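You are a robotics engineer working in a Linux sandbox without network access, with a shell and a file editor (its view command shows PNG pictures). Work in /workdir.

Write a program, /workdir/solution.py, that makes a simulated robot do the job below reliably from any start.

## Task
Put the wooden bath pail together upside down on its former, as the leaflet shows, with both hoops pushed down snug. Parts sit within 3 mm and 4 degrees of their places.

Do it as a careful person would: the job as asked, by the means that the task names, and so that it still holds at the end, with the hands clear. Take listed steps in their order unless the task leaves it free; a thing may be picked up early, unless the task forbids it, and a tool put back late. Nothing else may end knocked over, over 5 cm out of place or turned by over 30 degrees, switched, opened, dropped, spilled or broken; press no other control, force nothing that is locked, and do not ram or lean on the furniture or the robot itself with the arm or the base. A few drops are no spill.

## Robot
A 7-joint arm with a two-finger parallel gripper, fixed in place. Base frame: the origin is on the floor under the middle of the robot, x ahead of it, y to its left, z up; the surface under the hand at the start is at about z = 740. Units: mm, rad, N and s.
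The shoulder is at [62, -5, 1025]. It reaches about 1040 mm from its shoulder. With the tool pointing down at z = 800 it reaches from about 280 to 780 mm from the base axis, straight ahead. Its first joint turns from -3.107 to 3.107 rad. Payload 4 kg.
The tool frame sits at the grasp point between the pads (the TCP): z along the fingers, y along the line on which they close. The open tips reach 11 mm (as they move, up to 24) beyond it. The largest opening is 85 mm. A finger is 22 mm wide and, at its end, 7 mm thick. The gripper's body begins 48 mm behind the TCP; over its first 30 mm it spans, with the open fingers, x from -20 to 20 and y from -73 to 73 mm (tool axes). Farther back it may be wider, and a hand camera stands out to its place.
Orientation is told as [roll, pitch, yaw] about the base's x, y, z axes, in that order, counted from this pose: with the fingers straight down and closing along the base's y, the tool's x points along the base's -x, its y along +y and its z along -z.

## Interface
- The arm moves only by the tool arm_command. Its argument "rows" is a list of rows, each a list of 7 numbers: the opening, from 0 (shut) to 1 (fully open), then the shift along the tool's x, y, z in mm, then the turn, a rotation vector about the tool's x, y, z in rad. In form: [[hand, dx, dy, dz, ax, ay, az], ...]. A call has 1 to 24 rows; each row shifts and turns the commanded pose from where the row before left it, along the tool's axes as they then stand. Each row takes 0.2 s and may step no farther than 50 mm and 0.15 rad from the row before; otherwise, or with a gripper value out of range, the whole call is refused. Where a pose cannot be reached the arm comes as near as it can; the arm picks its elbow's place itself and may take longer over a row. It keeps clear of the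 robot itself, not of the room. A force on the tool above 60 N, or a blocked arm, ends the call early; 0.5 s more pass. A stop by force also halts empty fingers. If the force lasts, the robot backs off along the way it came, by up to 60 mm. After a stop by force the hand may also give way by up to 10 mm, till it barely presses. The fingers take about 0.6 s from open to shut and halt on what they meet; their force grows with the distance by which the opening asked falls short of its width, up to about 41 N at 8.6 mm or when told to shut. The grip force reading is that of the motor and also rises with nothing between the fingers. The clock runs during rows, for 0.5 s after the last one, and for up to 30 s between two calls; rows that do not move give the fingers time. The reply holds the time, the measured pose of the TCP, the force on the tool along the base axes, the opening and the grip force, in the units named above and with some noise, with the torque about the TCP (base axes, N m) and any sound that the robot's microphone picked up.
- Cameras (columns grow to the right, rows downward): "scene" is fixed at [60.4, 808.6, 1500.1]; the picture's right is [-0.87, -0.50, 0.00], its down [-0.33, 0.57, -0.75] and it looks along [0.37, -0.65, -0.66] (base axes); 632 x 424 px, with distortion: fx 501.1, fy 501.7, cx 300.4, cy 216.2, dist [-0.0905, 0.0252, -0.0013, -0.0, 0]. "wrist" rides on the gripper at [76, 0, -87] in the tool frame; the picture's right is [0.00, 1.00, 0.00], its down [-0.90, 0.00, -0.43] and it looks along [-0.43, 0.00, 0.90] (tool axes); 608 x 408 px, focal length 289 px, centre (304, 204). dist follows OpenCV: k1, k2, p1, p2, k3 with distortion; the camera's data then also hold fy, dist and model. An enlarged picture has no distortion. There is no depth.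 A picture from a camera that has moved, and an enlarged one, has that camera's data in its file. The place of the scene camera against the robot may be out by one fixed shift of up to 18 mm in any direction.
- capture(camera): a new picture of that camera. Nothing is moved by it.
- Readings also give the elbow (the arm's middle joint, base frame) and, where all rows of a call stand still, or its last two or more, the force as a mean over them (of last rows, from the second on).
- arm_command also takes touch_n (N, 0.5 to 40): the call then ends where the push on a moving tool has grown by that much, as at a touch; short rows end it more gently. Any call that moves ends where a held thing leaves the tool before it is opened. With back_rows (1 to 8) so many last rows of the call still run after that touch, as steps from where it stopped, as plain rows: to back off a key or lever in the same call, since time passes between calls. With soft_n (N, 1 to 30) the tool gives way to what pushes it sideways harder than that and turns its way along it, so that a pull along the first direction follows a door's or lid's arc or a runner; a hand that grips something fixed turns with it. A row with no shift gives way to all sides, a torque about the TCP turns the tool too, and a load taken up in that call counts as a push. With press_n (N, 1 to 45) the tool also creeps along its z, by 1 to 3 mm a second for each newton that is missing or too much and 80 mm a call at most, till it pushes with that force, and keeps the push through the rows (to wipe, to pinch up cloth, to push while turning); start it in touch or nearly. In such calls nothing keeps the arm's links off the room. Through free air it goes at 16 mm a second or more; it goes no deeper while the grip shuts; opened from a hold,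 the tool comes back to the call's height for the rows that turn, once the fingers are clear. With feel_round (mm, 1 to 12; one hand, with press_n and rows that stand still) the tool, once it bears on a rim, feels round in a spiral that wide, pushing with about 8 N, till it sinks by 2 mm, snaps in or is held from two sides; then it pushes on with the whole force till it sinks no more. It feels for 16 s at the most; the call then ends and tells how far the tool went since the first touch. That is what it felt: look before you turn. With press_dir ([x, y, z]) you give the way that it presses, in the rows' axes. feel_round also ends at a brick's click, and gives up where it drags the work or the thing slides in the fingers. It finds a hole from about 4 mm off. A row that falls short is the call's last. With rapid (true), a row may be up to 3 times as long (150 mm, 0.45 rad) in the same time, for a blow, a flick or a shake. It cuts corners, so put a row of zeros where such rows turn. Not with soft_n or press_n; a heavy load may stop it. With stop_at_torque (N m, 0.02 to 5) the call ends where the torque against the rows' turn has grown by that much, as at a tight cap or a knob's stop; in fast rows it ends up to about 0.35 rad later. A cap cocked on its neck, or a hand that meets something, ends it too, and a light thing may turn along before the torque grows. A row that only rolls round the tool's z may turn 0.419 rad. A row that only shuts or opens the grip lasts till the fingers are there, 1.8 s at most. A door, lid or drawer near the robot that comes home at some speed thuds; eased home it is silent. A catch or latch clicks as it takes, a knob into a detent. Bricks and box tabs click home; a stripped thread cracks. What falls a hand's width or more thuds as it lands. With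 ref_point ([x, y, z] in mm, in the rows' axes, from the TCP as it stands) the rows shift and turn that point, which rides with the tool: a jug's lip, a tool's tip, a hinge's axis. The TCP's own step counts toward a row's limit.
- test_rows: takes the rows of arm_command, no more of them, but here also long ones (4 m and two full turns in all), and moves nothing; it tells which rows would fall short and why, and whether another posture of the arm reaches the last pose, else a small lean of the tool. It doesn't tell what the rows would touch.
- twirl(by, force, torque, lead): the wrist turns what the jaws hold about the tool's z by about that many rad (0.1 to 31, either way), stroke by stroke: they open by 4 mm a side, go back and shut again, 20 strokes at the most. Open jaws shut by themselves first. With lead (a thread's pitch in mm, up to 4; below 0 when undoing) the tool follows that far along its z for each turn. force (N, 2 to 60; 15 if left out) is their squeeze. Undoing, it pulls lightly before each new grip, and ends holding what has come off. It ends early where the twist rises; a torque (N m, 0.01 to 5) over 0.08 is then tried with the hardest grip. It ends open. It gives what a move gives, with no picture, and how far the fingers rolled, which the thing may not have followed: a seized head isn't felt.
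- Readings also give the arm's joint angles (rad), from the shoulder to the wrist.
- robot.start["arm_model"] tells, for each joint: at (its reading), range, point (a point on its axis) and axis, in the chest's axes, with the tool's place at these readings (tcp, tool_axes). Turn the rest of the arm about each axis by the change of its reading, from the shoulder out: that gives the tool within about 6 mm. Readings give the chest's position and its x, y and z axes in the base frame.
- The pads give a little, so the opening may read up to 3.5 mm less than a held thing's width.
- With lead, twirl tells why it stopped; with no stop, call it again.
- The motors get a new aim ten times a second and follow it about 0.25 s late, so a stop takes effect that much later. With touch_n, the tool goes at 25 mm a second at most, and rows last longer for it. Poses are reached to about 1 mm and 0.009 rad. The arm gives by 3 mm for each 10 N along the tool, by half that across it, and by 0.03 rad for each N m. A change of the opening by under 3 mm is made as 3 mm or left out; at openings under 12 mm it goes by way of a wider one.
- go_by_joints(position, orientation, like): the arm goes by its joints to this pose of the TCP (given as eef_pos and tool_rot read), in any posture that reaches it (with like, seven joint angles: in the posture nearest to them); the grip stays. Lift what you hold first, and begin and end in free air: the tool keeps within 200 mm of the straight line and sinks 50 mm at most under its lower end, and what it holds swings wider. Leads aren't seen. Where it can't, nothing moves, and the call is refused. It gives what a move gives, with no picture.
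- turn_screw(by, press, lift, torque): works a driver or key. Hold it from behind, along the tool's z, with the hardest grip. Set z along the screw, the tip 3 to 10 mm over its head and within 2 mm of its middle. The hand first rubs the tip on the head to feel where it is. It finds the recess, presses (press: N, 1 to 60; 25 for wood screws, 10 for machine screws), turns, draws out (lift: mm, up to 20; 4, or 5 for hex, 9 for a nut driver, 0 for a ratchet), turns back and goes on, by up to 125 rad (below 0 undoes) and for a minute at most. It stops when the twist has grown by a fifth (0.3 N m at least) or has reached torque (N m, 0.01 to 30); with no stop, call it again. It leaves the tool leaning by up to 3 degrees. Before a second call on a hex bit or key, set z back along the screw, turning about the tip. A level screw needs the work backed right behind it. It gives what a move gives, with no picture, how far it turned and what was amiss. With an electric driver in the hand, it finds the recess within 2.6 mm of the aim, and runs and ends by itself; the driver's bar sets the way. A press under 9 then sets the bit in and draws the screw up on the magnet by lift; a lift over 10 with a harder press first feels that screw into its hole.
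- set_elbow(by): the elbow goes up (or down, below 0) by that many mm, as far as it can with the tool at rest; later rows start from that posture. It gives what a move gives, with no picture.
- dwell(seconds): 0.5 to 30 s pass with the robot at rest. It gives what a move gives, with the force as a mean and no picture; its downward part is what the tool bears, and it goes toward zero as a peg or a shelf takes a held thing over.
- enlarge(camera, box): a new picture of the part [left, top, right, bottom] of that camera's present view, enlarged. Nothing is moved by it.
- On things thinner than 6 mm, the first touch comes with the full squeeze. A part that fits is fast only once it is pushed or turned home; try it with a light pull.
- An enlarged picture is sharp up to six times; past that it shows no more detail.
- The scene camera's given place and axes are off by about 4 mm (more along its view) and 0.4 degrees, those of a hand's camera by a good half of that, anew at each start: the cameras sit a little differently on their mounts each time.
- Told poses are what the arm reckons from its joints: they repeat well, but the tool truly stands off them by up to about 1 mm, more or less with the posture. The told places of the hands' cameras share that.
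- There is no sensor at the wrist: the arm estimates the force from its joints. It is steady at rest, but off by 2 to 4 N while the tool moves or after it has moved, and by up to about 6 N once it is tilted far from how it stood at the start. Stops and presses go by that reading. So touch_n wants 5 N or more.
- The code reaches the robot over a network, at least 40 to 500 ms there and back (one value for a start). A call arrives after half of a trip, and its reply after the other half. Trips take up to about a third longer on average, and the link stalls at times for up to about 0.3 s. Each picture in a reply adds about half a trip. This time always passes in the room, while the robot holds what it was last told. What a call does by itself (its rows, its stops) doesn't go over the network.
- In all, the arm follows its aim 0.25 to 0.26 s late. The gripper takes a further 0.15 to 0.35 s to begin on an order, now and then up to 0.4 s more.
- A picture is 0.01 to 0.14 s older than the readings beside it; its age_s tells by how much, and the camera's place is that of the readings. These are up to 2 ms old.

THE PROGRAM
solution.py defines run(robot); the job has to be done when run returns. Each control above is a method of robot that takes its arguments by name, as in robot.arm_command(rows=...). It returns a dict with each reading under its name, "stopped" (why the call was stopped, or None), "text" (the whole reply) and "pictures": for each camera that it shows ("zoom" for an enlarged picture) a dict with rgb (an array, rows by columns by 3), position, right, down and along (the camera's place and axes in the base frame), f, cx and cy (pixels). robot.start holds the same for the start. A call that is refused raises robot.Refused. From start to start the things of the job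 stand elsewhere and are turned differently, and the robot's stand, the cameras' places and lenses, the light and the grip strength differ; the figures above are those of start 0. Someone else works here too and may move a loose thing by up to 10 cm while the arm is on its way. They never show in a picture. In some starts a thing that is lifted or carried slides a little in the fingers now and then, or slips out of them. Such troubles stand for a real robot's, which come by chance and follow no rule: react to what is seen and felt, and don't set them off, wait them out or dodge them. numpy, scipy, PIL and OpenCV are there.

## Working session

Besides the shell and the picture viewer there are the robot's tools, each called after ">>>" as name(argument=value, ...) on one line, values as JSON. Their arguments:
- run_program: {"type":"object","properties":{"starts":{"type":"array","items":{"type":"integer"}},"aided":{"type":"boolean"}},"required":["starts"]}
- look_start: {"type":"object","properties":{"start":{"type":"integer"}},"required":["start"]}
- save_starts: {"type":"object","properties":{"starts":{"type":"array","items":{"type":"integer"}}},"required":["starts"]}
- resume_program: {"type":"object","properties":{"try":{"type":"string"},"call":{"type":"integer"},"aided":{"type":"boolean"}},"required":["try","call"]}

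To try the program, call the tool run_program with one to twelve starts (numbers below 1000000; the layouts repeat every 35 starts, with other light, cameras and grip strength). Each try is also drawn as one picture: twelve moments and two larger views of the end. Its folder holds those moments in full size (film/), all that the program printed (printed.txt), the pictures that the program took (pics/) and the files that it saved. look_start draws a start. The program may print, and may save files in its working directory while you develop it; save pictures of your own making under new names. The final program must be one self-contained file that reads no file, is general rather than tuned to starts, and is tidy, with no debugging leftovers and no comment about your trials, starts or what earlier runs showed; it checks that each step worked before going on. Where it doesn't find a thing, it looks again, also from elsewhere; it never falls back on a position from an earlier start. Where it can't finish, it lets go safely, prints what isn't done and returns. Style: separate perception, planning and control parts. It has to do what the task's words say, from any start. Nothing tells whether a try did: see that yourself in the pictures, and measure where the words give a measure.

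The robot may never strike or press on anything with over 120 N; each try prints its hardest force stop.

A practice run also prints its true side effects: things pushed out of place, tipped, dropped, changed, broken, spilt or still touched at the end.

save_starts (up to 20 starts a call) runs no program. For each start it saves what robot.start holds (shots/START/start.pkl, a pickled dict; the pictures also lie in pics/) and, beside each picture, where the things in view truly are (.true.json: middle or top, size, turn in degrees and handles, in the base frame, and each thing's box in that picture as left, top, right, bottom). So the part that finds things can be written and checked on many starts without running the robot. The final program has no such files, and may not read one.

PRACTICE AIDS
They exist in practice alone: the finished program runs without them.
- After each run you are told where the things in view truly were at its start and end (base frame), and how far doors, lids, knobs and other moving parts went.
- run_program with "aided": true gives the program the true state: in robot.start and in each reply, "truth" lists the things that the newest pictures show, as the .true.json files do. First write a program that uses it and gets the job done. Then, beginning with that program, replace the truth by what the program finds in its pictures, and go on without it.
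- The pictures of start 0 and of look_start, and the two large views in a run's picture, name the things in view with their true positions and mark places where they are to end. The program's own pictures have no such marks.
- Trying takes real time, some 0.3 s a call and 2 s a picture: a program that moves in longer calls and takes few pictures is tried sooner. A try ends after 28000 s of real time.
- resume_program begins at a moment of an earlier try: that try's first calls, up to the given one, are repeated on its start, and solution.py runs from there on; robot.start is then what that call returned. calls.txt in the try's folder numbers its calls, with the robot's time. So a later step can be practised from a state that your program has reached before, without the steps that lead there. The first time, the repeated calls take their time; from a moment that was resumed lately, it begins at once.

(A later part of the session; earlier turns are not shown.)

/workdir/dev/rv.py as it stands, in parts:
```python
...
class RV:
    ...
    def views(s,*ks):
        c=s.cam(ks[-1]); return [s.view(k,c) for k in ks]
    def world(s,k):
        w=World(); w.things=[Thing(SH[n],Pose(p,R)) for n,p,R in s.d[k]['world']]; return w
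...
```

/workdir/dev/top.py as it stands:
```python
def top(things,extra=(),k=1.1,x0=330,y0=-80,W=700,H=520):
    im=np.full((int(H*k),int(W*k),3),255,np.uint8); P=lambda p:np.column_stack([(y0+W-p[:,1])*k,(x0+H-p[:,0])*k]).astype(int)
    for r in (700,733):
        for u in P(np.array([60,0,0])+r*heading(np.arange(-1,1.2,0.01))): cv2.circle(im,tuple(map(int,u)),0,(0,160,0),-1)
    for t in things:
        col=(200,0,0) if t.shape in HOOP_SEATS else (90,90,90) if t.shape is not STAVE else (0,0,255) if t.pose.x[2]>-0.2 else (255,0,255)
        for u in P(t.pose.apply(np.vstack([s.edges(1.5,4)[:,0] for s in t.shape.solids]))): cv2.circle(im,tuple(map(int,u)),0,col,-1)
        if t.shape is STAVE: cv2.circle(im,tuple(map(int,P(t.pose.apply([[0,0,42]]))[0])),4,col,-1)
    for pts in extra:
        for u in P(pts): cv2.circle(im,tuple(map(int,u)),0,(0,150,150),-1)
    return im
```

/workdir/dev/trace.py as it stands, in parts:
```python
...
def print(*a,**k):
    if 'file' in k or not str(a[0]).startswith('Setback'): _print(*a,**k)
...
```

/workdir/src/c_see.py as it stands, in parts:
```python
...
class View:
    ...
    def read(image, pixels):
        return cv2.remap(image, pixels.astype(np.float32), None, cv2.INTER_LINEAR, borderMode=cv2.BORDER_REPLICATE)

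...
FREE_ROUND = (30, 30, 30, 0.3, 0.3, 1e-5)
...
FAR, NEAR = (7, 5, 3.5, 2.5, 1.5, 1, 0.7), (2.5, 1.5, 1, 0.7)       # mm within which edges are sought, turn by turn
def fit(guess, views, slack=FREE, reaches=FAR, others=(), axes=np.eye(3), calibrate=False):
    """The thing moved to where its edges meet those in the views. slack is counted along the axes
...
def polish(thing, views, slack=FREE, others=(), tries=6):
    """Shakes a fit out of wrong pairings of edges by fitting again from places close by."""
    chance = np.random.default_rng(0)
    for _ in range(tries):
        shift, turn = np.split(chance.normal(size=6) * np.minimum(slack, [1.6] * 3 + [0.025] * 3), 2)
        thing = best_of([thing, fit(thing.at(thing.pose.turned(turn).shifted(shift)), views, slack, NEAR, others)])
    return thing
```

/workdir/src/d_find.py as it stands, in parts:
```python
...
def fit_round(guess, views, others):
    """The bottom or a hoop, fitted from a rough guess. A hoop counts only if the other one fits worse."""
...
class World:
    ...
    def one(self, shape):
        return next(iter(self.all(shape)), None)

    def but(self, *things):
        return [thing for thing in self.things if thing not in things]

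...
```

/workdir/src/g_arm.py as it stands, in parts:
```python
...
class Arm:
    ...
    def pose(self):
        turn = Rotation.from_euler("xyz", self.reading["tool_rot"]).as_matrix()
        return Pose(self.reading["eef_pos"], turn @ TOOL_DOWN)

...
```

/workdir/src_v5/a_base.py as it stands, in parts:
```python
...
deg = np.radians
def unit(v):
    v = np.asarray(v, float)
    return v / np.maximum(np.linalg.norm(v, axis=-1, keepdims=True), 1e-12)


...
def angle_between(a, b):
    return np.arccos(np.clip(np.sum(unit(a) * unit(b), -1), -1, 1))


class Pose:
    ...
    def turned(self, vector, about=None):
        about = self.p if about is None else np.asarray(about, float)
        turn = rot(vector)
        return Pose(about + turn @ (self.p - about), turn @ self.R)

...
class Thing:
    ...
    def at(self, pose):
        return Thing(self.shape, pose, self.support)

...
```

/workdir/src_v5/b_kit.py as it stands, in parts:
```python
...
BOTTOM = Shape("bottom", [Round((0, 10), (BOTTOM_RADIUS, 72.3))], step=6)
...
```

```bash
cd /workdir && cat src/g_arm.py src/b_kit.py
```

```text
# =============================================================================================
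# Control
# =============================================================================================

ROW_TIME, ROWS_PER_CALL = 0.2, 24
FAST, CARRY, STEADY, SLOW = 240.0, 180.0, 110.0, 35.0     # mm/s


class Arm:
    """Moves the tool by poses in the base frame and keeps track of the commanded pose."""

    def __init__(self, robot):
        self.robot = robot
        self.reading = robot.start
        self.kin = Kinematics(robot.start)
        self.aim = self.pose
        self.opening = float(min(self.width, MAX_OPENING))

    @property
    def pose(self):
        turn = Rotation.from_euler("xyz", self.reading["tool_rot"]).as_matrix()
        return Pose(self.reading["eef_pos"], turn @ TOOL_DOWN)

    width = property(lambda self: self.reading["grip_width"])
    force = property(lambda self: np.array(self.reading["contact_force"]))
    joints = property(lambda self: np.array(self.reading["joint angles"]))

    def send(self, poses, **options):
        """Runs one row to each pose. Returns why the motion stopped early, or None."""
        for first in range(0, len(poses), ROWS_PER_CALL):
            rows, aim = [], self.aim
            for pose in poses[first:first + ROWS_PER_CALL]:
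                step = aim.inv() @ pose
                rows.append([self.opening / MAX_OPENING, *map(float, step.p), *map(float, rotvec(step.R))])
                aim = pose
            try:
                self.reading = self.robot.arm_command(rows=rows, **options)
            except self.robot.Refused as refusal:
                return f"refused: {refusal}"
            stopped = self.reading["stopped"]
            distance, angle = aim.gap(self.pose)
            if not stopped and (distance > 12 or angle > 0.08):
                stopped = "fell short"
            self.aim = self.pose if stopped else aim
            if stopped:
                return stopped
        return None

    def move(self, *legs, **options):
        """Runs legs one after another; each is a speed followed by the poses to go through."""
        rows, start = [], self.aim
        for speed, *targets in legs:
            poses = [start, *targets]
            gaps = np.array([a.gap(b) for a, b in zip(poses, targets)])
            lengths = np.max(gaps / [ROW_TIME * speed, min(0.14, speed / 800)], 1) + 1e-6
            marks = np.r_[0, np.cumsum(lengths)]
            for mark in np.linspace(0, marks[-1], int(np.ceil(marks[-1])) + 1)[1:]:
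                k = min(np.searchsorted(marks, mark), len(targets)) - 1
                rows.append(poses[k].towards(poses[k + 1], (mark - marks[k]) / lengths[k]))
            start = poses[-1]
        return self.send(rows, **options)

    def settle(self):
        """At rest in free air: draws the aim towards the measured pose, as the rows' small errors add up."""
        self.aim = self.aim.towards(self.pose, 0.6)

    def grip(self, opening, wait=4):
        """Sets the jaws' opening and gives them time."""
        self.opening = float(np.clip(opening, 0, MAX_OPENING))
        if self.send([self.aim] * wait):
            self.send([self.aim] * wait)

    def raise_elbow(self):
        """Brings the elbow back on top when it has wandered to one side."""
        if abs(self.joints[2]) > 0.7:
            with suppress(self.robot.Refused):
                self.reading = self.robot.set_elbow(by=150)
                self.aim = self.pose

    def untwist(self):
        """Goes by the joints to the usual posture, if the shoulder is turned away from the tool."""
        for reach in (370, 450, 320):
            if abs(wrap(self.joints[0] - bearing(self.aim.p))) > 1.3:
                target = Pose(reach * unit(self.aim.p * [1, 1, 0]) + (TABLE_Z + 380) * Z, TOOL_DOWN)
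                self.go_by_joints(target, self.kin.follow([[target]])[0][0, 0])

    def go_by_joints(self, target, joints):
        orientation = Rotation.from_matrix(target.R @ TOOL_DOWN.T).as_euler("xyz")
        try:
            self.reading = self.robot.go_by_joints(
                position=target.p.tolist(), orientation=orientation.tolist(), like=joints.tolist())
        except self.robot.Refused:
            return "refused"
        self.aim = self.pose if self.reading["stopped"] else target
        return self.reading["stopped"]


class Setback(Exception):
    """A step did not go as it should."""


@dataclass
class Load:
    """A held thing: its pose in the tool's frame, the grip that took it and from where, and what the jaws read."""
    thing: Thing
    grip: Grip
    origin: Pose
    width: float
    setbacks: int = 0


class Hand:
    """Travels clear of things, takes hold and lets go, and takes pictures with the wrist camera."""

    def __init__(self, robot, world):
        self.robot, self.world, self.arm = robot, world, Arm(robot)
        self.planner = Planner(self.arm.kin, world, lambda: self.arm.joints)
        self.camera = Camera(robot.start["pictures"]["wrist"], self.arm.pose)
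        self.load = None
        self.goal = self.arm.pose       # of the way that was last taken

    @property
    def body(self):
        """Points all over the hand and its load, in the tool's frame."""
        if self.load is None:
            return hand_points(round(self.arm.opening))
        thing = self.load.thing
        return np.vstack([hand_points(round(self.load.width)), thing.pose.apply(thing.shape.skin)])

    @property
    def held(self):
        """The load where it is now."""
        return self.load.thing.at(self.arm.pose @ self.load.thing.pose)

    def raised(self, tool):
        return self.arm.kin.raised(tool, self.body, CRUISE)

    def check(self, stopped):
        """Raises a setback if the load is gone or the motion stopped early."""
        load = self.load
        if load and (self.arm.width < max(load.width - 2.5, 0.4 * load.width) or "left the tool" in (stopped or "")):
            self.load = None
            raise Setback(f"the {load.thing.shape.name} slipped out of the fingers")
        if stopped:
            raise Setback(stopped)

    def move(self, *legs, **options):
        self.check(self.arm.move(*legs, **options))

    def ease_to(self, goal, touch=13):
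        """Goes slowly to the goal or to a touch. The force reading can jump as the arm sets off, so only
        a second stop counts."""
        for _ in range(2):
            stopped = self.arm.move((SLOW, goal), (SLOW, goal), touch_n=touch)
            self.check(stopped if stopped and "force" not in stopped else None)
            if not stopped or self.arm.pose.gap(goal)[0] < 1:
                break

    def travel(self, way):
        """Goes up, over and down to the way's first pose, and comes to rest there."""
        arm, body, first = self.arm, self.body, way.poses[0]
        self.goal = way.goal
        if arm.aim.apply(body)[:, 2].min() > CRUISE - 10:
            arm.raise_elbow()
        (up, *swing, over), joints = self.planner.transit(arm.aim, way, body, self.load and self.load.thing)
        speed = CARRY if self.load else FAST
        stopped = arm.move((speed, up), (speed, *swing), (speed, over), (speed, first), (speed, first))
        if stopped == "fell short" and arm.pose.apply(body)[:, 2].min() > CRUISE - 10:
            stopped = (arm.move((speed, arm.aim.shifted(60 * Z))) or arm.go_by_joints(over.shifted(60 * Z), joints)
                       or arm.move((speed, first), (speed, first)))
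        self.check(stopped)
        arm.settle()

    def descend(self, way, early=3.5):
        """Goes on from the way's first pose to its goal, feeling its way after the second. It may land so much early."""
        self.move((STEADY, way.poses[1]), (STEADY, way.poses[1]))
        self.arm.settle()
        for pose in way.poses[2:]:
            self.ease_to(pose)
            off = self.arm.pose.p - pose.p
            if np.hypot(*off[:2]) > 3 or abs(off[2]) > early:
                raise Setback("something is in the way")

    def picture(self, points):
        """A view from where the hand is, enlarged to the points."""
        box = self.camera.box_around(points, self.arm.pose)
        if box[2] - box[0] < 0.9 * self.camera.size[0]:
            picture = self.robot.enlarge(camera="wrist", box=box)["pictures"]["zoom"]
        else:
            picture = self.robot.capture(camera="wrist")["pictures"]["wrist"]
        return View(picture, self.camera, self.arm.width)

    def look(self, target, radius, distance, count, steep=deg(28), leans=(0, 0.5, 1, 1.45)):
        """Views of the surroundings of the target from several sides. A load is not tilted for them."""
        target, views = np.array(target, float), []
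        ring = np.vstack([target + radius * heading(deg(np.arange(0, 360, 30))) + up * Z for up in (-35, 35)])
        if not self.load:
            self.arm.opening = MAX_OPENING
        for away in distance + np.array([0, 45, 90, 180]):
            if self.load:
                tools = [self.raised(self.camera.aimed(rot(Z * yaw) @ self.arm.aim.R, target, away))
                         for yaw in deg(np.arange(-40, 41, 20))]
            else:
                tools = viewpoints(self.camera, target, away, steep * np.array(leans))
            for way in self.planner.looks(tools, self.camera, self.body, count - len(views), steep):
                self.travel(way)
                views.append(self.picture(ring))
                views[-1].load = [self.held] if self.load else []
            if len(views) == count:
                break
        if not views:
            raise Setback("there is no place to look from")
        return views

    def take(self, thing, grip, shift):
        """Goes in from the way's first pose, corrected by shift, and grips and lifts the thing."""
        first, before, goal = [shift @ pose for pose in grip.way.poses]
        self.descend(Way([first, before, goal.shifted(-grip.sink * Z)]))
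        held = grip.held.shifted(-goal.local(self.arm.pose.p) * [1, 0, 1])
        for opening in grip.closing:
            self.arm.grip(opening)
        if not max(grip.width - 3.5, 1.2) < self.arm.width < grip.width + 2.5:
            self.release(grip.opening, before)
            raise Setback(f"the jaws missed the {thing.shape.name}")
        self.world.forget(thing)
        self.load = Load(thing.at(held), grip, shift @ thing.pose, self.arm.width)
        self.lift(goal)

    def lift(self, tool):
        """Lifts the load off from this pose. A stave or hoop is taken in from the table's edge before it rises."""
        clear, load = tool.shifted(14 * Z), self.load.thing
        if load.shape is BOTTOM:
            return self.move((SLOW, clear))
        way = self.planner.first_free(lifting_ways(self.world, tool, load.pose), self.body, self.world.obstacles(), 6)
        inside, low = way.poses if way else (clear, clear)
        self.move((SLOW, clear), (STEADY, low), (STEADY, low), (STEADY, inside), (STEADY, self.raised(inside)))

    def release(self, opening, *back):
        """Opens the jaws, backs off through the poses and rises."""
        self.load = None
        self.arm.grip(opening)
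        self.move((2 * SLOW, *back), (STEADY, self.raised(back[-1])))

    def put_back(self):
        """Lowers the load to where it was taken, as far as it goes, and lets go of it."""
        load = self.load
        goal = load.origin.shifted(Z) @ load.thing.pose.inv()
        way = lowering_way(goal)
        way.joints = load.grip.way.joints
        self.travel(way)
        self.ease_to(goal)
        self.world.put(self.held)
        first, before = [self.arm.aim @ load.grip.way.goal.inv() @ pose for pose in load.grip.way.poses[:2]]
        self.release(load.grip.opening, before, first)


# =============================================================================================
# The kit of parts and the robot's hand
# =============================================================================================

TABLE_Z = 740.0
BOARD = 6.0                     # thickness of the boards that the parts lie on
SLOPE = np.tan(deg(5))          # of the former, the staves and the hoops
STAVES = 10
PITCH = 2 * np.pi / STAVES

# The former's origin is in the middle of it, level with the floor of the groove for the staves.
FORMER_TOP, FORMER_FOOT = 80.0, 18.0
FORMER = Shape("former", [Round((0, FORMER_TOP), (80.35, 73.35)),
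                          Round((-FORMER_FOOT, 5), (104.9, 104.9), (92.6, 92.6)),
                          Round((-FORMER_FOOT, 0), (93, 93))], step=7, foot=2)
BOTTOM_RADIUS = 73.2
BOTTOM = Shape("bottom", [Round((0, 10), (BOTTOM_RADIUS, 72.3))], step=6)
PEDESTAL_RADIUS, PEDESTAL_HEIGHT = 42.5, 40.0
PEDESTAL = Shape("pedestal", [Round((-PEDESTAL_HEIGHT, 0), (PEDESTAL_RADIUS, PEDESTAL_RADIUS))])

# A stave's x points out of the pail and its z to the narrow end; the pail's axis is at -STAVE_RADIUS.
STAVE_RADIUS = 79.3
STAVE_WALL = Round((-50, 50), (89.9, 81.15), (80.9, 72.15), deg(17.8), -STAVE_RADIUS)
STAVE = Shape("stave", [STAVE_WALL], step=4.6)
HELD_STAVE = Shape("stave", [STAVE_WALL], least=20)         # in the fingers, its short edges tell the most
PAIL = Shape("former", [*FORMER.solids[1:], Round((0, 100), STAVE_WALL.outer, STAVE_WALL.inner)], step=7, foot=2)
ALONG_STAVE, OUT_OF_STAVE = unit([-SLOPE, 0, 1]), unit([1, 0, SLOPE])

# A hoop's origin is level with its lower edge. HOOP_SEATS holds that edge's height on the former when snug.
THIN_HOOP = Shape("thin hoop", [Round((0, 12), (91.0, 88.7), (87.35, 86.3))], step=6, foot=5)
BROAD_HOOP = Shape("broad hoop", [Round((0, 20), (87.0, 84.0), (83.35, 81.6))], step=6, foot=5)
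HOOP_SEATS = {THIN_HOOP: 19.5, BROAD_HOOP: 63.5}
PAIL_RADIUS = 88.9              # at the foot of the staves, when a hoop has drawn them together

# The rack's origin is in the middle of its board's upper face. Staves lean on the tall rails.
TALL_RAILS, RAIL_WIDTH, RAIL_HEIGHT = (-128.0, -68.0), 8.0, 30.0
RACK = Shape("rack", [Box((-160, 160), (-165, 165), (-BOARD, 0))]
             + [Box((-157.5, 157.5), (y + off - RAIL_WIDTH / 2, y + off + RAIL_WIDTH / 2), (0, height))
                for y in TALL_RAILS for off, height in ((0, RAIL_HEIGHT), (-24.7, 12))], step=14, foot=-1)

RACK_PLACES = [Pose((x, y - 8.8, 50), rot(-np.pi / 2 * Z)) for y in TALL_RAILS for x in 63.0 * np.arange(-2, 3)]
TRAY = Shape("hoop board", [Box((-135, 135), (-165, 165), (-BOARD, 0))], step=14, foot=-1)

# The room behind the former, where the leaflet stands, is kept out of. Its origin is the former's.
BACKGROUND = Shape("background", [Box((225 + 22 * k, 700), (-330, 330), (-18, 25 + 50 * k)) for k in range(6)], step=50)
COLUMN = Thing(Shape("robot", [Round((TABLE_Z, 1200), (110, 110))], step=50), Pose((60, 0, 0)))

TOOL_DOWN = np.diag([-1.0, 1.0, -1.0])
MAX_OPENING = 85.0
PAD_HALF_WIDTH = 11.0


def tip_reach(width):
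    """How far the fingertips stand beyond the TCP at this opening."""
    return np.sqrt(57.5 ** 2 - (width / 2 - 5.5) ** 2) - 33.0


@lru_cache(maxsize=None)
def fingers(opening):
    """Pads, finger bones and linkage in the tool's frame."""
    gap, tip = opening / 2, tip_reach(opening)
    parts = [(PAD_HALF_WIDTH, 0, 7, 37.5, 0), (7.5, 7, 14, 40, 6), (19.5, 0, 20, 50, 37), (19.5, 4, 32, 66, 44)]
    boxes = [Box((-x, x), (side * (gap + inner), side * (gap + outer)), (tip - back, tip - front))
             for side in (-1, 1) for x, inner, outer, back, front in parts]
    span = 64 + 6 * opening / MAX_OPENING
    return Shape("fingers", boxes + [Box((-20, 20), (-span, span), (-95, tip - 86)),
                                     Box((-20, 20), (-42, 42), (-95, -50))])


@lru_cache(maxsize=None)
def hand_points(opening):
    """Points all over the fingers, the gripper, its camera and the wrist, in the tool's frame."""
    body = [Round((-135, -85), (40, 40)), Round((-360, -135), (47, 47)), Box((-53, -30), (-17, 17), (-121, -84)),
            Box((64, 98), (-15, 15), (-135, -84)), Box((35, 80), (-45, 45), (-170, -135))]
    return np.vstack([solid.skin(4 if solid.high[2] > 0 else 12) for solid in fingers(opening).solids]
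                     + [solid.skin(18) for solid in body])
```

```bash
cd /workdir && ls runs/027_start172/film | head -20; python3 - <<'E'
from PIL import Image
import glob
ims=[]
for s in (172,187,189):
    f=sorted(glob.glob(f'runs/027_start{s}/pics/*.png'))
    print(s,len(f))
E
sed -n 30,70p runs/027_start187/trace.txt | cut -c1-220; sed -n 33,52p runs/027_start172/trace.txt | cut -c1-220
```

```text
00_0s.png
01_22s.png
02_33s.png
03_57s.png
04_78s.png
05_98s.png
06_111s.png
07_134s.png
08_149s.png
09_178s.png
10_199s.png
11_225s.png
172 50
187 58
189 53
105 == locate call 48 pic 23 cpu24
122   put bottom[ 515.5 -128.6  786.7] t0.4 s0.82 |e[-0.4  0.4  0.7] t0 y-87
122   put pedestal[ 515.5 -128.6  786.7] t0.0 s0.00
126   confirm bottom[ 515.6 -129.8  786.7] t0.3 s0.82 |e[-0.4 -0.8  0.7] t0 y-87 d [ 0.1 -1.2  0. ]
126   take open52 w10.0 cost0.3 z [ 34.  93. -16.] at [-26.3 -72.4   4.6]
131   ease None [-0.2 -0.4  0.6] F [-4.7 -5.5 -3.2]
139   holding 9.9 9.9
139 == lay_bottom call 63 pic 27 cpu25
139   DROP bottom [575.6, -16.3, 868.4] 419
143   SETBACK the bottom slipped out of the fingers
143 == recover call 64 pic 27 cpu25
145 == check_boards call 65 pic 27 cpu25
145 == overview call 65 pic 27 cpu25
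159   former d[-0.1  0.2] s0.47
159   put hoop board[ 602.  -168.7  746. ] t0.0 s0.49
159   put rack[588.8 409.7 746. ] t0.0 s0.36
159 == review call 73 pic 31 cpu26
170 == take_round call 79 pic 34 cpu26
170 == locate call 79 pic 34 cpu26
170 == overview call 79 pic 34 cpu26
182   put bottom[857.4 277.1 811.1] t53.9 s0.55 |e[278.5 256.7   6.1] t64 y-51
217   put bottom[584.7  27.1 807.1] t59.3 s0.42 |e[1.5 2.8 1.7] t64 y-51
227   put bottom[584.5  28.  805.1] t59.1 s0.34 |e[ 1.2  3.7 -0.3] t64 y-51
250   SETBACK there is no way to find the bottom
250 == recover call 123 pic 56 cpu38
99 == lay_bottom call 44 pic 17 cpu19
99   DROP bottom [463.6, -258.9, 886.3] 390
102   SETBACK the bottom slipped out of the fingers
102 == recover call 45 pic 17 cpu19
104 == check_boards call 46 pic 17 cpu19
104 == overview call 46 pic 17 cpu19
117   former d[-0.2 -0.1] s0.61
117   put hoop board[ 572.4 -324.6  746. ] t0.0 s0.54
117   put rack[554.9 257.1 746. ] t0.0 s0.43
117 == review call 54 pic 21 cpu20
130 == take_round call 60 pic 24 cpu20
130 == locate call 60 pic 24 cpu20
130 == overview call 60 pic 24 cpu20
130    set_elbow [0.12, 0.14, 0.78, 1.86, -0.06, 0.97, -1.93] -> [0.117, 0.143, 0.784, 1.855, -0.065, 0.97, -1.934]
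144   put bottom[ 508.7 -212.5  780.7] t12.6 s0.68 |e[ 1.  -1.4  0.5] t14 y-99
157   put bottom[ 507.8 -212.1  780.5] t13.8 s0.81 |e[ 0.  -0.9  0.3] t14 y-99
157   put pedestal[ 507.8 -212.1  780.5] t0.0 s0.00
157   SETBACK there is no way to take the bottom
157 == recover call 75 pic 31 cpu21
159 == check_boards call 76 pic 31 cpu21
```

```bash
cd /workdir && cat src/d_find.py
```

```text
# =============================================================================================
# Perception: finding things
# =============================================================================================

# The support from which a fit is believed.
SURE_STAVE, LIKELY_STAVE, SURE_ROUND, SURE_FORMER, SURE_BOARD = 0.53, 0.36, 0.45, 0.3, 0.2
SURE_HELD = {STAVE: 0.45, BOTTOM: 0.45, THIN_HOOP: 0.3, BROAD_HOOP: 0.3}


class Search:
    """Slides outlines of things over a part of the table, where views show a material outside known things."""

    def __init__(self, views, material, middle, half, step, known=()):
        self.step, self.levels = step, {}
        self.ticks = [m + step * np.arange(-int(h / step), int(h / step) + 1)
                      for m, h in zip(middle, np.broadcast_to(half, 2))]
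        self.images = [(view, view.material(material, known)) for view in views]

    def level(self, z, margin):
        """The material's likeness at this height, as the mean of the views."""
        z = 3 * round(z / 3)
        if (z, margin) not in self.levels:
            x, y = (t[0] + self.step * np.arange(-margin, len(t) + margin) for t in self.ticks)
            grid = np.stack(np.meshgrid(x, y, [z], indexing="ij"), -1)[:, :, 0]
            total = sum(view.read(image, view.project(grid)) for view, image in self.images)
            self.levels[z, margin] = total[..., 0] / (total[..., 1] + 0.25)
        return self.levels[z, margin]

    def run(self, shape, poses, count, apart, inset=3.5, outset=3.5):
        """Guesses of where the shape stands in one of the poses, shifted level; the likeliest first."""
        margin = int((np.linalg.norm(np.abs(shape.bounds).max(0)) + outset) / self.step) + 1
        size = [len(t) for t in self.ticks]
        best, which = np.full(size, -1.0, np.float32), np.zeros(size, int)
        for index, pose in enumerate(poses):
            upward = shape.edges[:, 2:] @ pose.R[2] > 0.45
            outline = np.flatnonzero(upward.sum(1) == 1)
            outline = outline[::len(outline) // (30 if len(poses) > 200 else 120) + 1]
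            outward = np.where(upward[outline, :1], shape.edges[outline, 3], shape.edges[outline, 2])
            score = np.zeros(size, np.float32)
            for offset, tally in ((-inset, np.add), (outset, np.subtract)):
                for x, y, z in pose.apply(shape.edges[outline, 0] + offset * outward):
                    i, j = margin + round(x / self.step), margin + round(y / self.step)
                    tally(score, self.level(z, margin)[i:i + size[0], j:j + size[1]], out=score)
            score /= len(outline)
            which[score > best] = index
            np.maximum(best, score, out=best)
        guesses = []
        while len(guesses) < count and best.max() > 0.05:
            i, j = np.unravel_index(best.argmax(), size)
            x, y = self.ticks[0][i], self.ticks[1][j]
            guesses.append(Thing(shape, poses[which[i, j]].shifted([x, y, 0]), float(best[i, j])))
            best[np.hypot(self.ticks[0][:, None] - x, self.ticks[1] - y) < apart] = -1
        return guesses


def resting(shape, R, z):
    """The pose over the origin in which the shape, turned by R, rests at height z."""
    return Pose(Z * (z - (shape.skin @ R[2]).min()), R)


def overlap(one, other):
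    """How deep the one thing would stick in the other."""
    return -other.distance(one.pose.apply(np.vstack([one.shape.skin, one.shape.core])), 1.0).min()


def depth_in(thing, others):
    """How deep the thing would stick in the table or in one of the others."""
    return max([TABLE_Z - thing.pose.apply(thing.shape.skin)[:, 2].min()] + [overlap(thing, other) for other in others])


def fits_in(thing, others):
    return depth_in(thing, others) < 2.9


def find_former(views, middle, half):
    guesses = Search(views, "dark", middle, half, 3).run(FORMER, [resting(FORMER, np.eye(3), TABLE_Z)], 4, 30, 6, 6)
    return best_of([fit(guess, views, ON_TOP_ROUND) for guess in guesses] + [Thing(FORMER, Pose())])


def find_board(shape, views, middle, half, others):
    """The rack or the hoop board. It is tried every way round, and so once more on the best fit's outline."""
    poses = [resting(shape, rot(Z * yaw), TABLE_Z) for yaw in deg(np.arange(0, 180, 2.5))]
    search = Search(views, "dark", middle, half, 5, others)
    guesses, found = search.run(Shape("board", shape.solids[:1], step=14), poses, 4, 20, 7, 7), Thing(shape, Pose())
    for reaches in (FAR, FAR[2:]):
        found = best_of([found] + [fit(Thing(shape, guess.pose.turned(Z * quarter)), views, ON_TOP, reaches, others)
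                                   for guess in guesses for quarter in deg([0, 90, 180, 270])])
        guesses = [found]
    return found


def hue_of(boards, views):
    """The middling hue of the boards' wood."""
    points = np.vstack([board.pose.apply(board.shape.solids[0].skin(14)) for board in boards])[None]
    layers = [view.read(np.dstack([view.hue, view.material("dark")]), view.project(points))[0] for view in views]
    hue, dark, _ = np.vstack(layers).T
    return np.median(hue[dark >= 0.9 * dark.max()])


def fit_round(guess, views, others):
    """The bottom or a hoop, fitted from a rough guess. A hoop counts only if the other one fits worse."""
    thing = fit(fit(guess, views, ON_TOP_ROUND, FAR, others), views, FREE_ROUND, FAR[2:], others)
    if guess.shape not in HOOP_SEATS:
        return polish(thing, views, FREE_ROUND, others, 2)
    thing = polish(thing, views, FREE_ROUND, others, 10)
    rival = next(shape for shape in HOOP_SEATS if shape is not guess.shape)
    around = [other for other in others if other.shape is not rival]
    instead = fit(Thing(rival, thing.pose), views, (30, 30, 1, 0.02, 0.02, 1e-5), FAR, around)
    if instead.support > thing.support + 0.05 or not fits_in(thing, [other for other in others if other.shape is FORMER]):
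        thing.support = 0.0
    return thing


def find_round(shape, views, middle, half, others):
    """The bottom or a hoop: lying level on something, or else cocked on the former or leaning on the table."""
    hoop = shape in HOOP_SEATS
    search = Search(views, "copper" if hoop else "pale", middle, half, 2 if hoop else 3)
    floor, axes = TABLE_Z + BOARD / 2, heading(deg(np.arange(0, 360, 20)))
    top = TABLE_Z + FORMER_FOOT + (100 if hoop else FORMER_TOP)
    rest = TABLE_Z + (FORMER_FOOT + HOOP_SEATS[shape] if hoop else BOARD + PEDESTAL_HEIGHT)
    level = [Pose(Z * z) for z in (floor, rest, top)]
    aslant = ([Pose(Z * (top - 84 * np.sin(tilt)), rot(axis * tilt)) for tilt in deg([8, 15, 23]) for axis in axes]
              + [resting(shape, rot(axis * tilt), floor) for tilt in deg([8, 18, 30, 42, 55]) for axis in axes])
    found = Thing(shape, Pose())
    for poses, apart in ((level, 30), (level, 8), (aslant, 8), (aslant, 30)):
        for guess in search.run(shape, poses, 4, apart, *((1.2, 9) if hoop else (5, 5))):
            found = best_of([found, fit_round(guess, views, others)])
        if found.support > SURE_ROUND:
            break
    return found


def find_on_pail(shape, views, former):
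    """A hoop round the staves, from the line where copper gives way to wood in views from the side."""
    around, z = heading(deg(np.arange(0, 360, 10))), np.arange(-20, 160, 0.25)
    wall = former.pose.p + around[:, None] * (PAIL_RADIUS - SLOPE * z)[:, None] + z[:, None] * Z
    copper, weight = np.zeros((2, *wall.shape[:2]))
    for view in views:
        facing = np.clip(np.sum(unit(view.pose.p - wall) * around[:, None], -1) - 0.25, 0, 1)
        facing *= view.read(view.open_part(()), view.project(wall))
        copper += facing * view.read(view.likeness("copper"), view.project(wall))
        weight += facing
    edge = -15 * gaussian_filter1d(copper, 6, 1, order=1)
    height = shape.bounds[1][2]
    tops = HOOP_SEATS[shape] + height + np.arange(-12, 38, 0.25)
    tilts = np.array(list(product(np.arange(-0.24, 0.241, 0.008), repeat=2)))
    lines = tops[:, None, None] - PAIL_RADIUS * tilts @ around[:, :2].T
    scores = edge[np.arange(len(around)), np.searchsorted(z, lines)].sum(2)
    top, tilt = np.unravel_index(scores.argmax(), scores.shape)
    pose = Pose.from_axes(former.pose.p + (tops[top] - height) * Z, Y, (*tilts[tilt], 1))
    return Thing(shape, pose, scores.max() / (weight[:, np.searchsorted(z, tops[top])].sum() + 0.5))


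def stave_flips(stave):
    """The stave as it is, turned end for end, turned over, and both; each with the same upper outline."""
    turns = (0 * X, np.pi * OUT_OF_STAVE, np.pi * ALONG_STAVE, np.pi * Y)
    flips = [stave.pose @ Pose().turned(turn, [0.2, 0, 0]) for turn in turns]
    return [stave.at(pose) for pose in flips]


def paleness(points, views, others):
    """The share of the points at which the views show pale wood, as far as the others do not hide them."""
    tally = np.full(2, len(points) / 15)
    for view in views:
        hidden = np.any([other.hides(points, view.pose.p) for other in others], 0)
        tally += (view.read(view.pale_wood, view.project(points)[None])[0] * ~hidden[..., None]).sum(0)
    return tally[0] / tally[1]


def judged(stave, views, others):
    """The fitted stave, with less support where the views show no pale wood or it would stick in something.
    One that stands on a board counts for more if its upper end is pale, as its faces may be in the shade."""
    pose = stave.pose
    weight = min(paleness(pose.apply(STAVE.core[::5]), views, others) / 0.55, 1)
    if abs(pose.z[2]) > 0.98 and abs(pose.p[2] - TABLE_Z - BOARD - 50) < 3:
        end = STAVE_WALL.place(np.array([(0.5, around, pose.z[2] > 0) for around in np.linspace(0.1, 0.9, 9)]))
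        weight = max(weight, np.interp(paleness(pose.apply(end), views, others), (0.4, 0.75), (0, 1.15)))
    return Thing(STAVE, pose, stave.support * weight - 0.1 * max(depth_in(stave, others) - 1.2, 0))


def settle_stave(stave, views, others):
    """The best fit about the stave. It may be flipped, and one that is not upright may lie slid or rolled, too."""
    jolts = [(0, 0)] if stave.pose.z[2] > 0.95 else [(0, 0), (12, 0), (-12, 0), (0, 0.16), (0, -0.16)]
    best = Thing(STAVE, stave.pose)
    for _ in range(3):
        fits = [fit(flip.at(flip.pose @ Pose(along * Z, rot(roll * Z))), views, FREE, FAR[1:], others)
                for flip in stave_flips(best) for along, roll in jolts]
        seen = max(fits, key=lambda seen: judged(seen, views, others).support)
        before, best = best, best_of([best] + [judged(one, views, others)
                                               for one in (seen, polish(seen, views, FREE, others, 3))])
        if best.support < before.support + 0.04 or best.support > 0.8:
            break
    return best


def stave_poses(leans, lifts, rolls=(0,), turn=360):
    """Poses of a stave over the origin, turned every way, at these lifts over a board."""
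    return [resting(STAVE, rot(Z * deg(yaw)) @ rot(Y * deg(lean)) @ rot(Z * deg(roll)), TABLE_Z + BOARD + lift)
            for lean, lift, roll, yaw in product(leans, lifts, rolls, range(0, turn, 6))]


def guess_staves(views, material, middle, half, count, others):
    """Rough poses of staves that are not among the others: standing, leaning, lying flat or on a long edge."""
    search = Search(views, material, middle, half, 2.5, [thing for thing in others if thing.shape in (STAVE, BOTTOM)])
    more = min(count, 4) + 2
    upright = (search.run(STAVE, stave_poses([0], [0, 12]), count + 2, 20)
               + search.run(STAVE, stave_poses([-30, -20, -10, 15, 25, 35], [0]), more, 20))
    lying = (search.run(STAVE, stave_poses([95], [-6, 0, 6, 12, 21, 30], turn=180), more, 14)
             + search.run(STAVE, stave_poses([48, 60, 72, 84], [0, 8]), more, 14)
             + search.run(STAVE, stave_poses([90], [0], [-90, -60, -35, 35, 60], 180), more, 14))
    return upright + [flip for guess in lying for flip in stave_flips(guess)]


def guess_on_former(views, world):
    """Rough poses of staves that stand in the groove, or lie on top of the former, pale on pale."""
    top = FORMER_FOOT + FORMER_TOP + 10 - BOARD
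    search = Search(views, "edge", world.one(FORMER).pose.p[:2], 75, 2)
    lying = search.run(STAVE, stave_poses([85, 95], [top, top + 6, top + 10], turn=180), 8, 8, 0, 5)
    groove = [Thing(STAVE, world.on_former(STAVE_RADIUS, angle, 50)) for angle in deg(np.arange(0, 360, 6))]
    return ([guess for guess in groove if fits_in(guess, world.all(STAVE))]
            + [flip for guess in lying for flip in stave_flips(guess)])


def sift_staves(guesses, views, count, others, sure):
    """Up to count staves that the views bear out, fitted from the guesses."""
    fits, found, failures = [fit(guess, views, FREE, FAR, others) for guess in guesses], [], 0
    while len(found) < count and failures < 3:
        around = (*found, *others)
        fits = [stave for stave in fits if stave.support > 0.25 and depth_in(stave, around) < 6]
        if not fits:
            break
        first = max(fits, key=lambda stave: judged(stave, views, around).support)
        fits.remove(first)
        stave = settle_stave(first, views, around)
        if stave.support > sure and fits_in(stave, around):
            found.append(stave)
            fits = [fit(other, views, FREE, NEAR, (stave, *around)) if 15 < other.pose.gap(stave.pose)[0] < 110
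                    else other for other in fits]
        else:
            failures += 1
    return found


def find_staves(views, middle, half, count, others, guesses=(), sure=SURE_STAVE):
    """Up to count staves; each one that is found makes the search for the rest easier."""
    found = sift_staves(guesses, views, count, others, sure)
    for material in ("lit", "pale"):
        while len(found) < count:
            around, missing = (*found, *others), count - len(found)
            guesses = guess_staves(views, material, middle, half, missing, around)
            more = sift_staves(guesses, views, missing, around, sure)
            if not more:
                break
            found += more
    return found


def fit_shaken(stave, views, others):
    """The best fit of an upright stave that may have slid along its groove or rail, or come to lean a little."""
    slides = [Pose().turned(Z * turn, -STAVE_RADIUS * X) for turn in deg([3, -3, 6, -6, 10, -10])]
    leans = [Pose().turned(Y * turn, -50 * Z) for turn in deg([3, -3, 6, -6])]
    return best_of(judged(fit(stave.at(stave.pose @ move), views, FREE, FAR[2:], others), views, others)
                   for move in slides + leans)


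def find_again(stave, views, others):
    """The stave as new views show it, or None. It is believed to have moved only if that fits clearly better."""
    firm = judged(fit(stave, views, (1, 1, 0.5, 0.01, 0.01, 0.02), NEAR, others), views, others)
    free = judged(polish(fit(stave, views, FREE, FAR[2:], others), views, FREE, others, 2), views, others)
    upright = stave.pose.z[2] > 0.99
    if not upright or free.support < 0.7:
        free = best_of([free, fit_shaken(stave, views, others) if upright else settle_stave(free, views, others)])
    if free.support > max(firm.support + 0.06, SURE_STAVE) and fits_in(free, others):
        return free
    return firm if firm.support > (LIKELY_STAVE if upright else SURE_STAVE) else None


def find_board_again(board, views, others, far=False):
    """The board as new views show it, close to where it was or far off; it is believed to have moved only if
    that fits clearly better."""
    firm = fit(board, views, (0.5, 0.5, *ON_TOP[2:5], 0.003), NEAR, others)
    if far:
        free = find_board(board.shape, views, board.pose.p[:2], 140, others)
        return free if free.support > max(firm.support + 0.06, SURE_BOARD) else board
    if firm.support > 0.45:
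        return board
    free = best_of([fit(board.at(board.pose @ Pose((x, y, 0))), views, ON_TOP, FAR, others)
                    for x, y in product((-20, 0, 20), range(-24, 25, 8))])
    return free if free.support > max(firm.support + 0.1, 0.4) else board


def find_in_hand(held, view, others):
    """The held thing as the view shows it; it may have slid or turned between the pads."""
    guess = Thing(HELD_STAVE if held.shape is STAVE else held.shape, held.pose)
    axes, pads = view.tool.R, view.tool.apply(17 * Z)
    firm = [fit(guess.at(held.pose.shifted(view.tool.z * out)),
                [view], (0.4, 0.3, 0.4 + out, 0.007, 0.007, 0.007), NEAR, others, axes) for out in (0, 2, 4)]
    widest = 100 if held.shape is BOTTOM else 32 if view.opening > 30 else 16
    turned = [fit(guess.at(held.pose.turned(view.tool.y * turn, pads).shifted(view.tool.z * out)),
                  [view], (4, 0.6, 4, 0.03, 0.06, 0.02), FAR[2:], others, axes)
              for turn, out in product(deg(np.arange(-widest, widest + 1, 4)), (0, 4))]

    def merit(seen):
        slide, turn = np.linalg.norm(seen.pose.apply(held.pose.local(pads)) - pads), seen.pose.gap(held.pose)[1]
        return (seen.support - 0.5 * min(turn, 0.25) - 0.12 * turn / deg(widest) - 0.012 * slide
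                - 0.05 * (seen in turned))

    seen = max(firm + turned, key=merit)
    return Thing(held.shape, seen.pose, seen.support)


class World:
    """Where everything is believed to be."""

    def __init__(self):
        self.things = []
        self.phase = -np.pi / 2     # the bearing of the first stave's place from the former's middle

    def all(self, *shapes):
        return [thing for thing in self.things if thing.shape in shapes]

    def one(self, shape):
        return next(iter(self.all(shape)), None)

    def but(self, *things):
        return [thing for thing in self.things if thing not in things]

    def put(self, thing, instead=None):
        """Notes the thing, in place of what was known of it."""
        self.things = self.but(instead if thing.shape is STAVE else self.one(thing.shape)) + [thing]
        return thing

    def forget(self, *things):
        self.things = self.but(*things)

    def obstacles(self, *but):
        return self.but(*but) + self.bounds()

    def bounds(self):
        """What hems in the room for the job."""
        return [COLUMN] + [Thing(BACKGROUND, former.pose) for former in self.all(FORMER)]

    def front(self):
        """The x at which the boards begin; the table's edge is just short of it."""
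        return min(board.pose.apply(board.shape.skin)[:, 0].min() for board in self.all(RACK, TRAY))

    def off_centre(self, thing):
        return (thing.pose.p - self.one(FORMER).pose.p) * [1, 1, 0]

    def radius(self, thing):
        return np.linalg.norm(self.off_centre(thing))

    def height(self, thing):
        return thing.pose.p[2] - self.one(FORMER).pose.p[2]

    def on_former(self, radius, angle, height):
        return Pose(self.one(FORMER).pose.p + radius * heading(angle) + height * Z, rot(Z * angle))

    def shift_former(self, shift):
        """Notes that the former, with all that is on it, stands elsewhere."""
        for thing in [thing for thing in self.things if self.radius(thing) < 90]:
            thing.pose = thing.pose.shifted(shift)

    def hooped(self):
        """Whether there is a hoop on the pail, in any way."""
        return any(self.radius(hoop) < 60 and self.height(hoop) > 0 for hoop in self.all(*HOOP_SEATS))

    def round_staves(self, hoop):
        """Whether the hoop's lower edge has gone past the staves' ends all round."""
        return self.radius(hoop) < 8 and self.height(hoop) + PAIL_RADIUS * angle_between(hoop.pose.z, Z) < 95

    def in_groove(self):
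        """The staves that stand properly in the groove, with their bearings counted in places from the first."""
        places = {}
        for stave in self.all(STAVE):
            angle = bearing(self.off_centre(stave))
            off = self.on_former(STAVE_RADIUS, angle, 50).inv() @ stave.pose
            if abs(off.p[0]) < 3 and abs(off.p[2]) < 1.8 and off.z[2] > np.cos(deg(3)) and off.x[0] > np.cos(deg(6)):
                places[stave] = (angle - self.phase) / PITCH
        return places

    def align(self):
        """Turns the places to where the staves in the groove stand."""
        places = np.array(list(self.in_groove().values()))
        self.phase += np.angle(np.exp(2j * np.pi * places).sum()) / STAVES

    def seated(self):
        """The staves that stand at their places, by the numbers of those."""
        return {round(place) % STAVES: stave for stave, place in self.in_groove().items() if abs(place - round(place)) < 0.1}

    def loose(self):
        seated = self.seated().values()
        return [stave for stave in self.all(STAVE) if stave not in seated]

    def next_place(self):
        """The place of the next stave; in a gap it lies midway between the neighbours."""
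        seated = self.seated()
        number = min(set(range(STAVES)) - set(seated))
        beside = [seated.get((number + side) % STAVES) for side in (-1, 1)]
        angle = bearing(sum(unit(self.off_centre(stave)) for stave in beside)) if all(beside) else self.phase + number * PITCH
        return self.on_former(STAVE_RADIUS, angle, 50)
```

```bash
cd /workdir && cat dev/rv.py; python3 - <<'E'
from PIL import Image
import glob
fs=['runs/027_start172/film/11_225s.png']+sorted(glob.glob('runs/027_start187/film/11*'))+sorted(glob.glob('runs/027_start189/film/11*'))
print(fs, Image.open(fs[0]).size)
print(glob.glob('runs/027_start187/film/*'))
E
python3 dev/rv.py 027_start187 "[44,45,46,47,48,49]" 3 500
```

```text
exec(open('/workdir/dev/ds.py').read()); exec(open('/workdir/dev/top.py').read())
SH={x.name:x for x in (FORMER,RACK,TRAY,THIN_HOOP,BROAD_HOOP,BOTTOM,STAVE,PEDESTAL)}
st=pickle.load(open('/workdir/shots/0/start.pkl','rb')); kin=Kinematics(st)
import os
HUES=pickle.load(open('/workdir/dev/hues.pkl','rb')) if os.path.exists('/workdir/dev/hues.pkl') else {}
class RV:
    def __init__(s,run):
        s.dir=sorted(glob.glob(f'/workdir/runs/*{run}'))[-1]; s.d=pickle.load(open(s.dir+'/views.pkl','rb'))
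    def cam(s,k):
        c=Camera.__new__(Camera); e=s.d[k]['cam']; c.told=Pose(*e[:2]); c.error=Pose(*e[2:]); c.focal=289.4; c.centre=np.array([304,204]); c.size=np.array([608,408]); c.board_hue=HUES.get(getattr(s,'dir','').split('start')[-1],23.3); return c
    def view(s,k,cam=None):
        e=s.d[k]; P=Pose(*e['told'])
        return View(dict(rgb=cv2.imdecode(e['rgb'],1),f=e['f'],cx=e['c'][0]+.5,cy=e['c'][1]+.5,position=P.p,down=P.y,along=P.z),cam or s.cam(k),e['w'])
    def views(s,*ks):
        c=s.cam(ks[-1]); return [s.view(k,c) for k in ks]
    def world(s,k):
        w=World(); w.things=[Thing(SH[n],Pose(p,R)) for n,p,R in s.d[k]['world']]; return w
    def load(s,k):
        l=s.d[k]['load']; return l and Thing(SH[l[0]],Pose(*l[1:]))
    def show(s,ks,cols=3,w=500,over=True):
        ims=[]
        for k in ks:
            v=s.view(k); T=[t for t in s.world(k).things if t.shape not in (RACK,TRAY,PEDESTAL)]; l=s.load(k)
            ims.append(draw(v,(T+([l.at(v.tool@l.pose)] if l else [])) if over else [],1,s.world(k).all(RACK),crop=False))
        sheet(ims,'/workdir/v/a.png',cols,w,w*2//3,list(ks))
if __name__=='__main__' and len(sys.argv)>2 and sys.argv[0].endswith('rv.py'):
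    RV(sys.argv[1]).show(eval(sys.argv[2]),*map(int,sys.argv[3:]))
['runs/027_start172/film/11_225s.png', 'runs/027_start187/film/11_255s.png', 'runs/027_start189/film/11_229s.png'] (640, 400)
['runs/027_start187/film/01_14s.png', 'runs/027_start187/film/05_103s.png', 'runs/027_start187/film/08_176s.png', 'runs/027_start187/film/09_198s.png', 'runs/027_start187/film/04_88s.png', 'runs/027_start187/film/07_145s.png', 'runs/027_start187/film/03_63s.png', 'runs/027_start187/film/00_0s.png', 'runs/027_start187/film/06_128s.png', 'runs/027_start187/film/11_255s.png', 'runs/027_start187/film/10_234s.png', 'runs/027_start187/film/02_38s.png']
```

View /workdir/v/a.png

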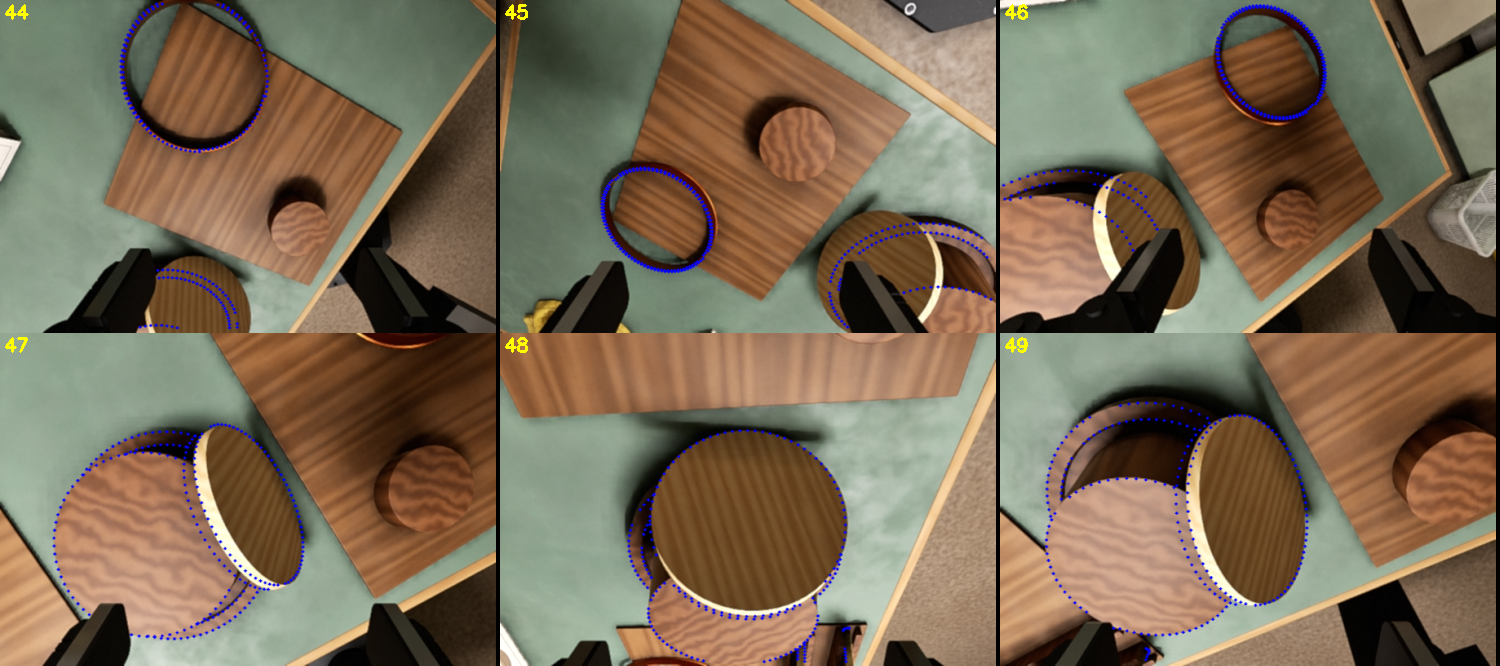

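```bash
cd /workdir && sed -n '/^def fit(/,$p' src/c_see.py; grep -n "^ON_TOP\|^FREE\|^FAR\|^NEAR" src/*.py; cat > dev/b1.py <<'E'
exec(open('/workdir/dev/rv.py').read())
r=RV('027_start187')
for ks in ([47,48,49],[50,51,52]):
    V=r.views(*ks); w=r.world(ks[-1]); b=w.one(BOTTOM); o=w.but(b)
    if b is None: continue
    t=fit_round(b,V,o); print(t.pose.p.round(1),np.degrees(angle_between(t.pose.z,Z)).round(1),t.support)
    for tilt in (0,5,-5):
        g=b.at(b.pose.turned(unit(np.cross(Z,b.pose.z))*deg(tilt)))
        t=fit(g,V,FREE_ROUND,FAR,o); print(' free',t.pose.p.round(1),np.degrees(angle_between(t.pose.z,Z)).round(1),t.support)
        t=polish(t,V,FREE_ROUND,o,10); print('  pol',t.pose.p.round(1),np.degrees(angle_between(t.pose.z,Z)).round(1),t.support)
E
python3 dev/b1.py
```

```text
def fit(guess, views, slack=FREE, reaches=FAR, others=(), axes=np.eye(3), calibrate=False):
    """The thing moved to where its edges meet those in the views. slack is counted along the axes
    (columns); others may hide parts of it. With calibrate, the camera's error is fitted as well."""
    thing, camera = guess.at(guess.pose), views[0].camera
    edges = guess.shape.edges
    frame = np.kron(np.eye(2), axes)
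    stiffness = np.zeros((12, 12))
    stiffness[:6, :6] = frame / np.square(slack) @ frame.T
    stiffness[6:, 6:] = np.diag(1 / np.square([2.5, 2.5, 3.5, 0.004, 0.004, 0.004]) if calibrate else np.full(6, 1e14))
    for turn, reach in enumerate(reaches):
        if turn in (0, len(reaches) // 2):
            seen = [view.visible_edges(thing, others) for view in views]
        rows = []
        for view, shown in zip(views, seen):
            if shown.any():
                points = thing.pose.apply(edges[shown, 0])
                offset, way, clearness, scale = view.find_edges(points, edges[shown, 1] @ thing.pose.R.T, reach)
                eye = view.pose
                rows.append(np.column_stack([way, np.cross(points - thing.pose.p, way), -way @ eye.R,
                                             -np.cross(points - eye.p, way) @ eye.R, offset, clearness, scale]))
        if sum(map(len, rows)) < 12:
            return Thing(guess.shape, guess.pose, 0.0)
        rows = np.vstack(rows)
        J, (offset, clearness, scale) = rows[:, :12], rows[:, 12:].T
        moved = np.r_[thing.pose.p - guess.pose.p, rotvec(thing.pose.R @ guess.pose.R.T),
                      calibrate * camera.error.p, calibrate * rotvec(camera.error.R)]
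        noise, step = np.hypot(0.3, 0.35 / scale), np.zeros(12)
        for spread in (0.8 * reach, 0.5 * reach, 0.3 * reach, 0.3 * reach):
            weight = 0.15 * clearness / noise ** 2 / (1 + ((offset - J @ step) / np.maximum(noise, spread)) ** 2) ** 1.5
            step = np.linalg.solve((J.T * weight) @ J + stiffness, (J.T * weight) @ offset - stiffness @ moved)
        thing.pose = thing.pose.turned(step[3:6]).shifted(step[:3])
        if calibrate:
            camera.error = camera.error @ Pose(step[6:9], rot(step[9:]))
    thing.support = float(np.mean(clearness * np.exp(-0.5 * ((offset - J @ step) / (1.4 * noise)) ** 2)))
    return thing


def best_of(things):
    return max(things, key=lambda thing: thing.support)


def polish(thing, views, slack=FREE, others=(), tries=6):
    """Shakes a fit out of wrong pairings of edges by fitting again from places close by."""
    chance = np.random.default_rng(0)
    for _ in range(tries):
        shift, turn = np.split(chance.normal(size=6) * np.minimum(slack, [1.6] * 3 + [0.025] * 3), 2)
        thing = best_of([thing, fit(thing.at(thing.pose.turned(turn).shifted(shift)), views, slack, NEAR, others)])
    return thing
src/c_see.py:151:FREE = (30, 30, 30, 0.5, 0.5, 0.5)          # how far a guess may be off: mm along and rad about three axes
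src/c_see.py:152:FREE_ROUND = (30, 30, 30, 0.3, 0.3, 1e-5)
src/c_see.py:153:ON_TOP = (30, 30, 0.05, 1e-5, 1e-5, 0.5)
src/c_see.py:154:ON_TOP_ROUND = (30, 30, 0.05, 1e-5, 1e-5, 1e-5)
src/c_see.py:155:FAR, NEAR = (7, 5, 3.5, 2.5, 1.5, 1, 0.7), (2.5, 1.5, 1, 0.7)       # mm within which edges are sought, turn by turn
[584.5  28.1 805. ] 59.1 0.338830626875362
 free [585.1  28.3 802.6] 60.1 0.341577025911679
  pol [583.4  24.5 806.4] 64.2 0.7708415242029606
 free [583.4  24.5 806.4] 64.2 0.7710590578917884
  pol [583.4  24.5 806.4] 64.2 0.771340669387899
 free [584.   27.6 805.8] 58.8 0.3337440292045382
  pol [584.5  28.  805.1] 59.1 0.34104326827466286
[585.1  28.6 803.6] 59.2 0.2849160145301573
 free [583.3  24.3 806.6] 64.3 0.7796888796456405
  pol [583.3  24.3 806.6] 64.3 0.780937845838004
 free [583.3  24.3 806.6] 64.3 0.7799275368683779
  pol [583.3  24.3 806.6] 64.3 0.7801051997864864
 free [584.5  26.4 805.8] 59.8 0.2581374811354982
  pol [583.3  24.3 806.6] 64.3 0.7821356929145297
```

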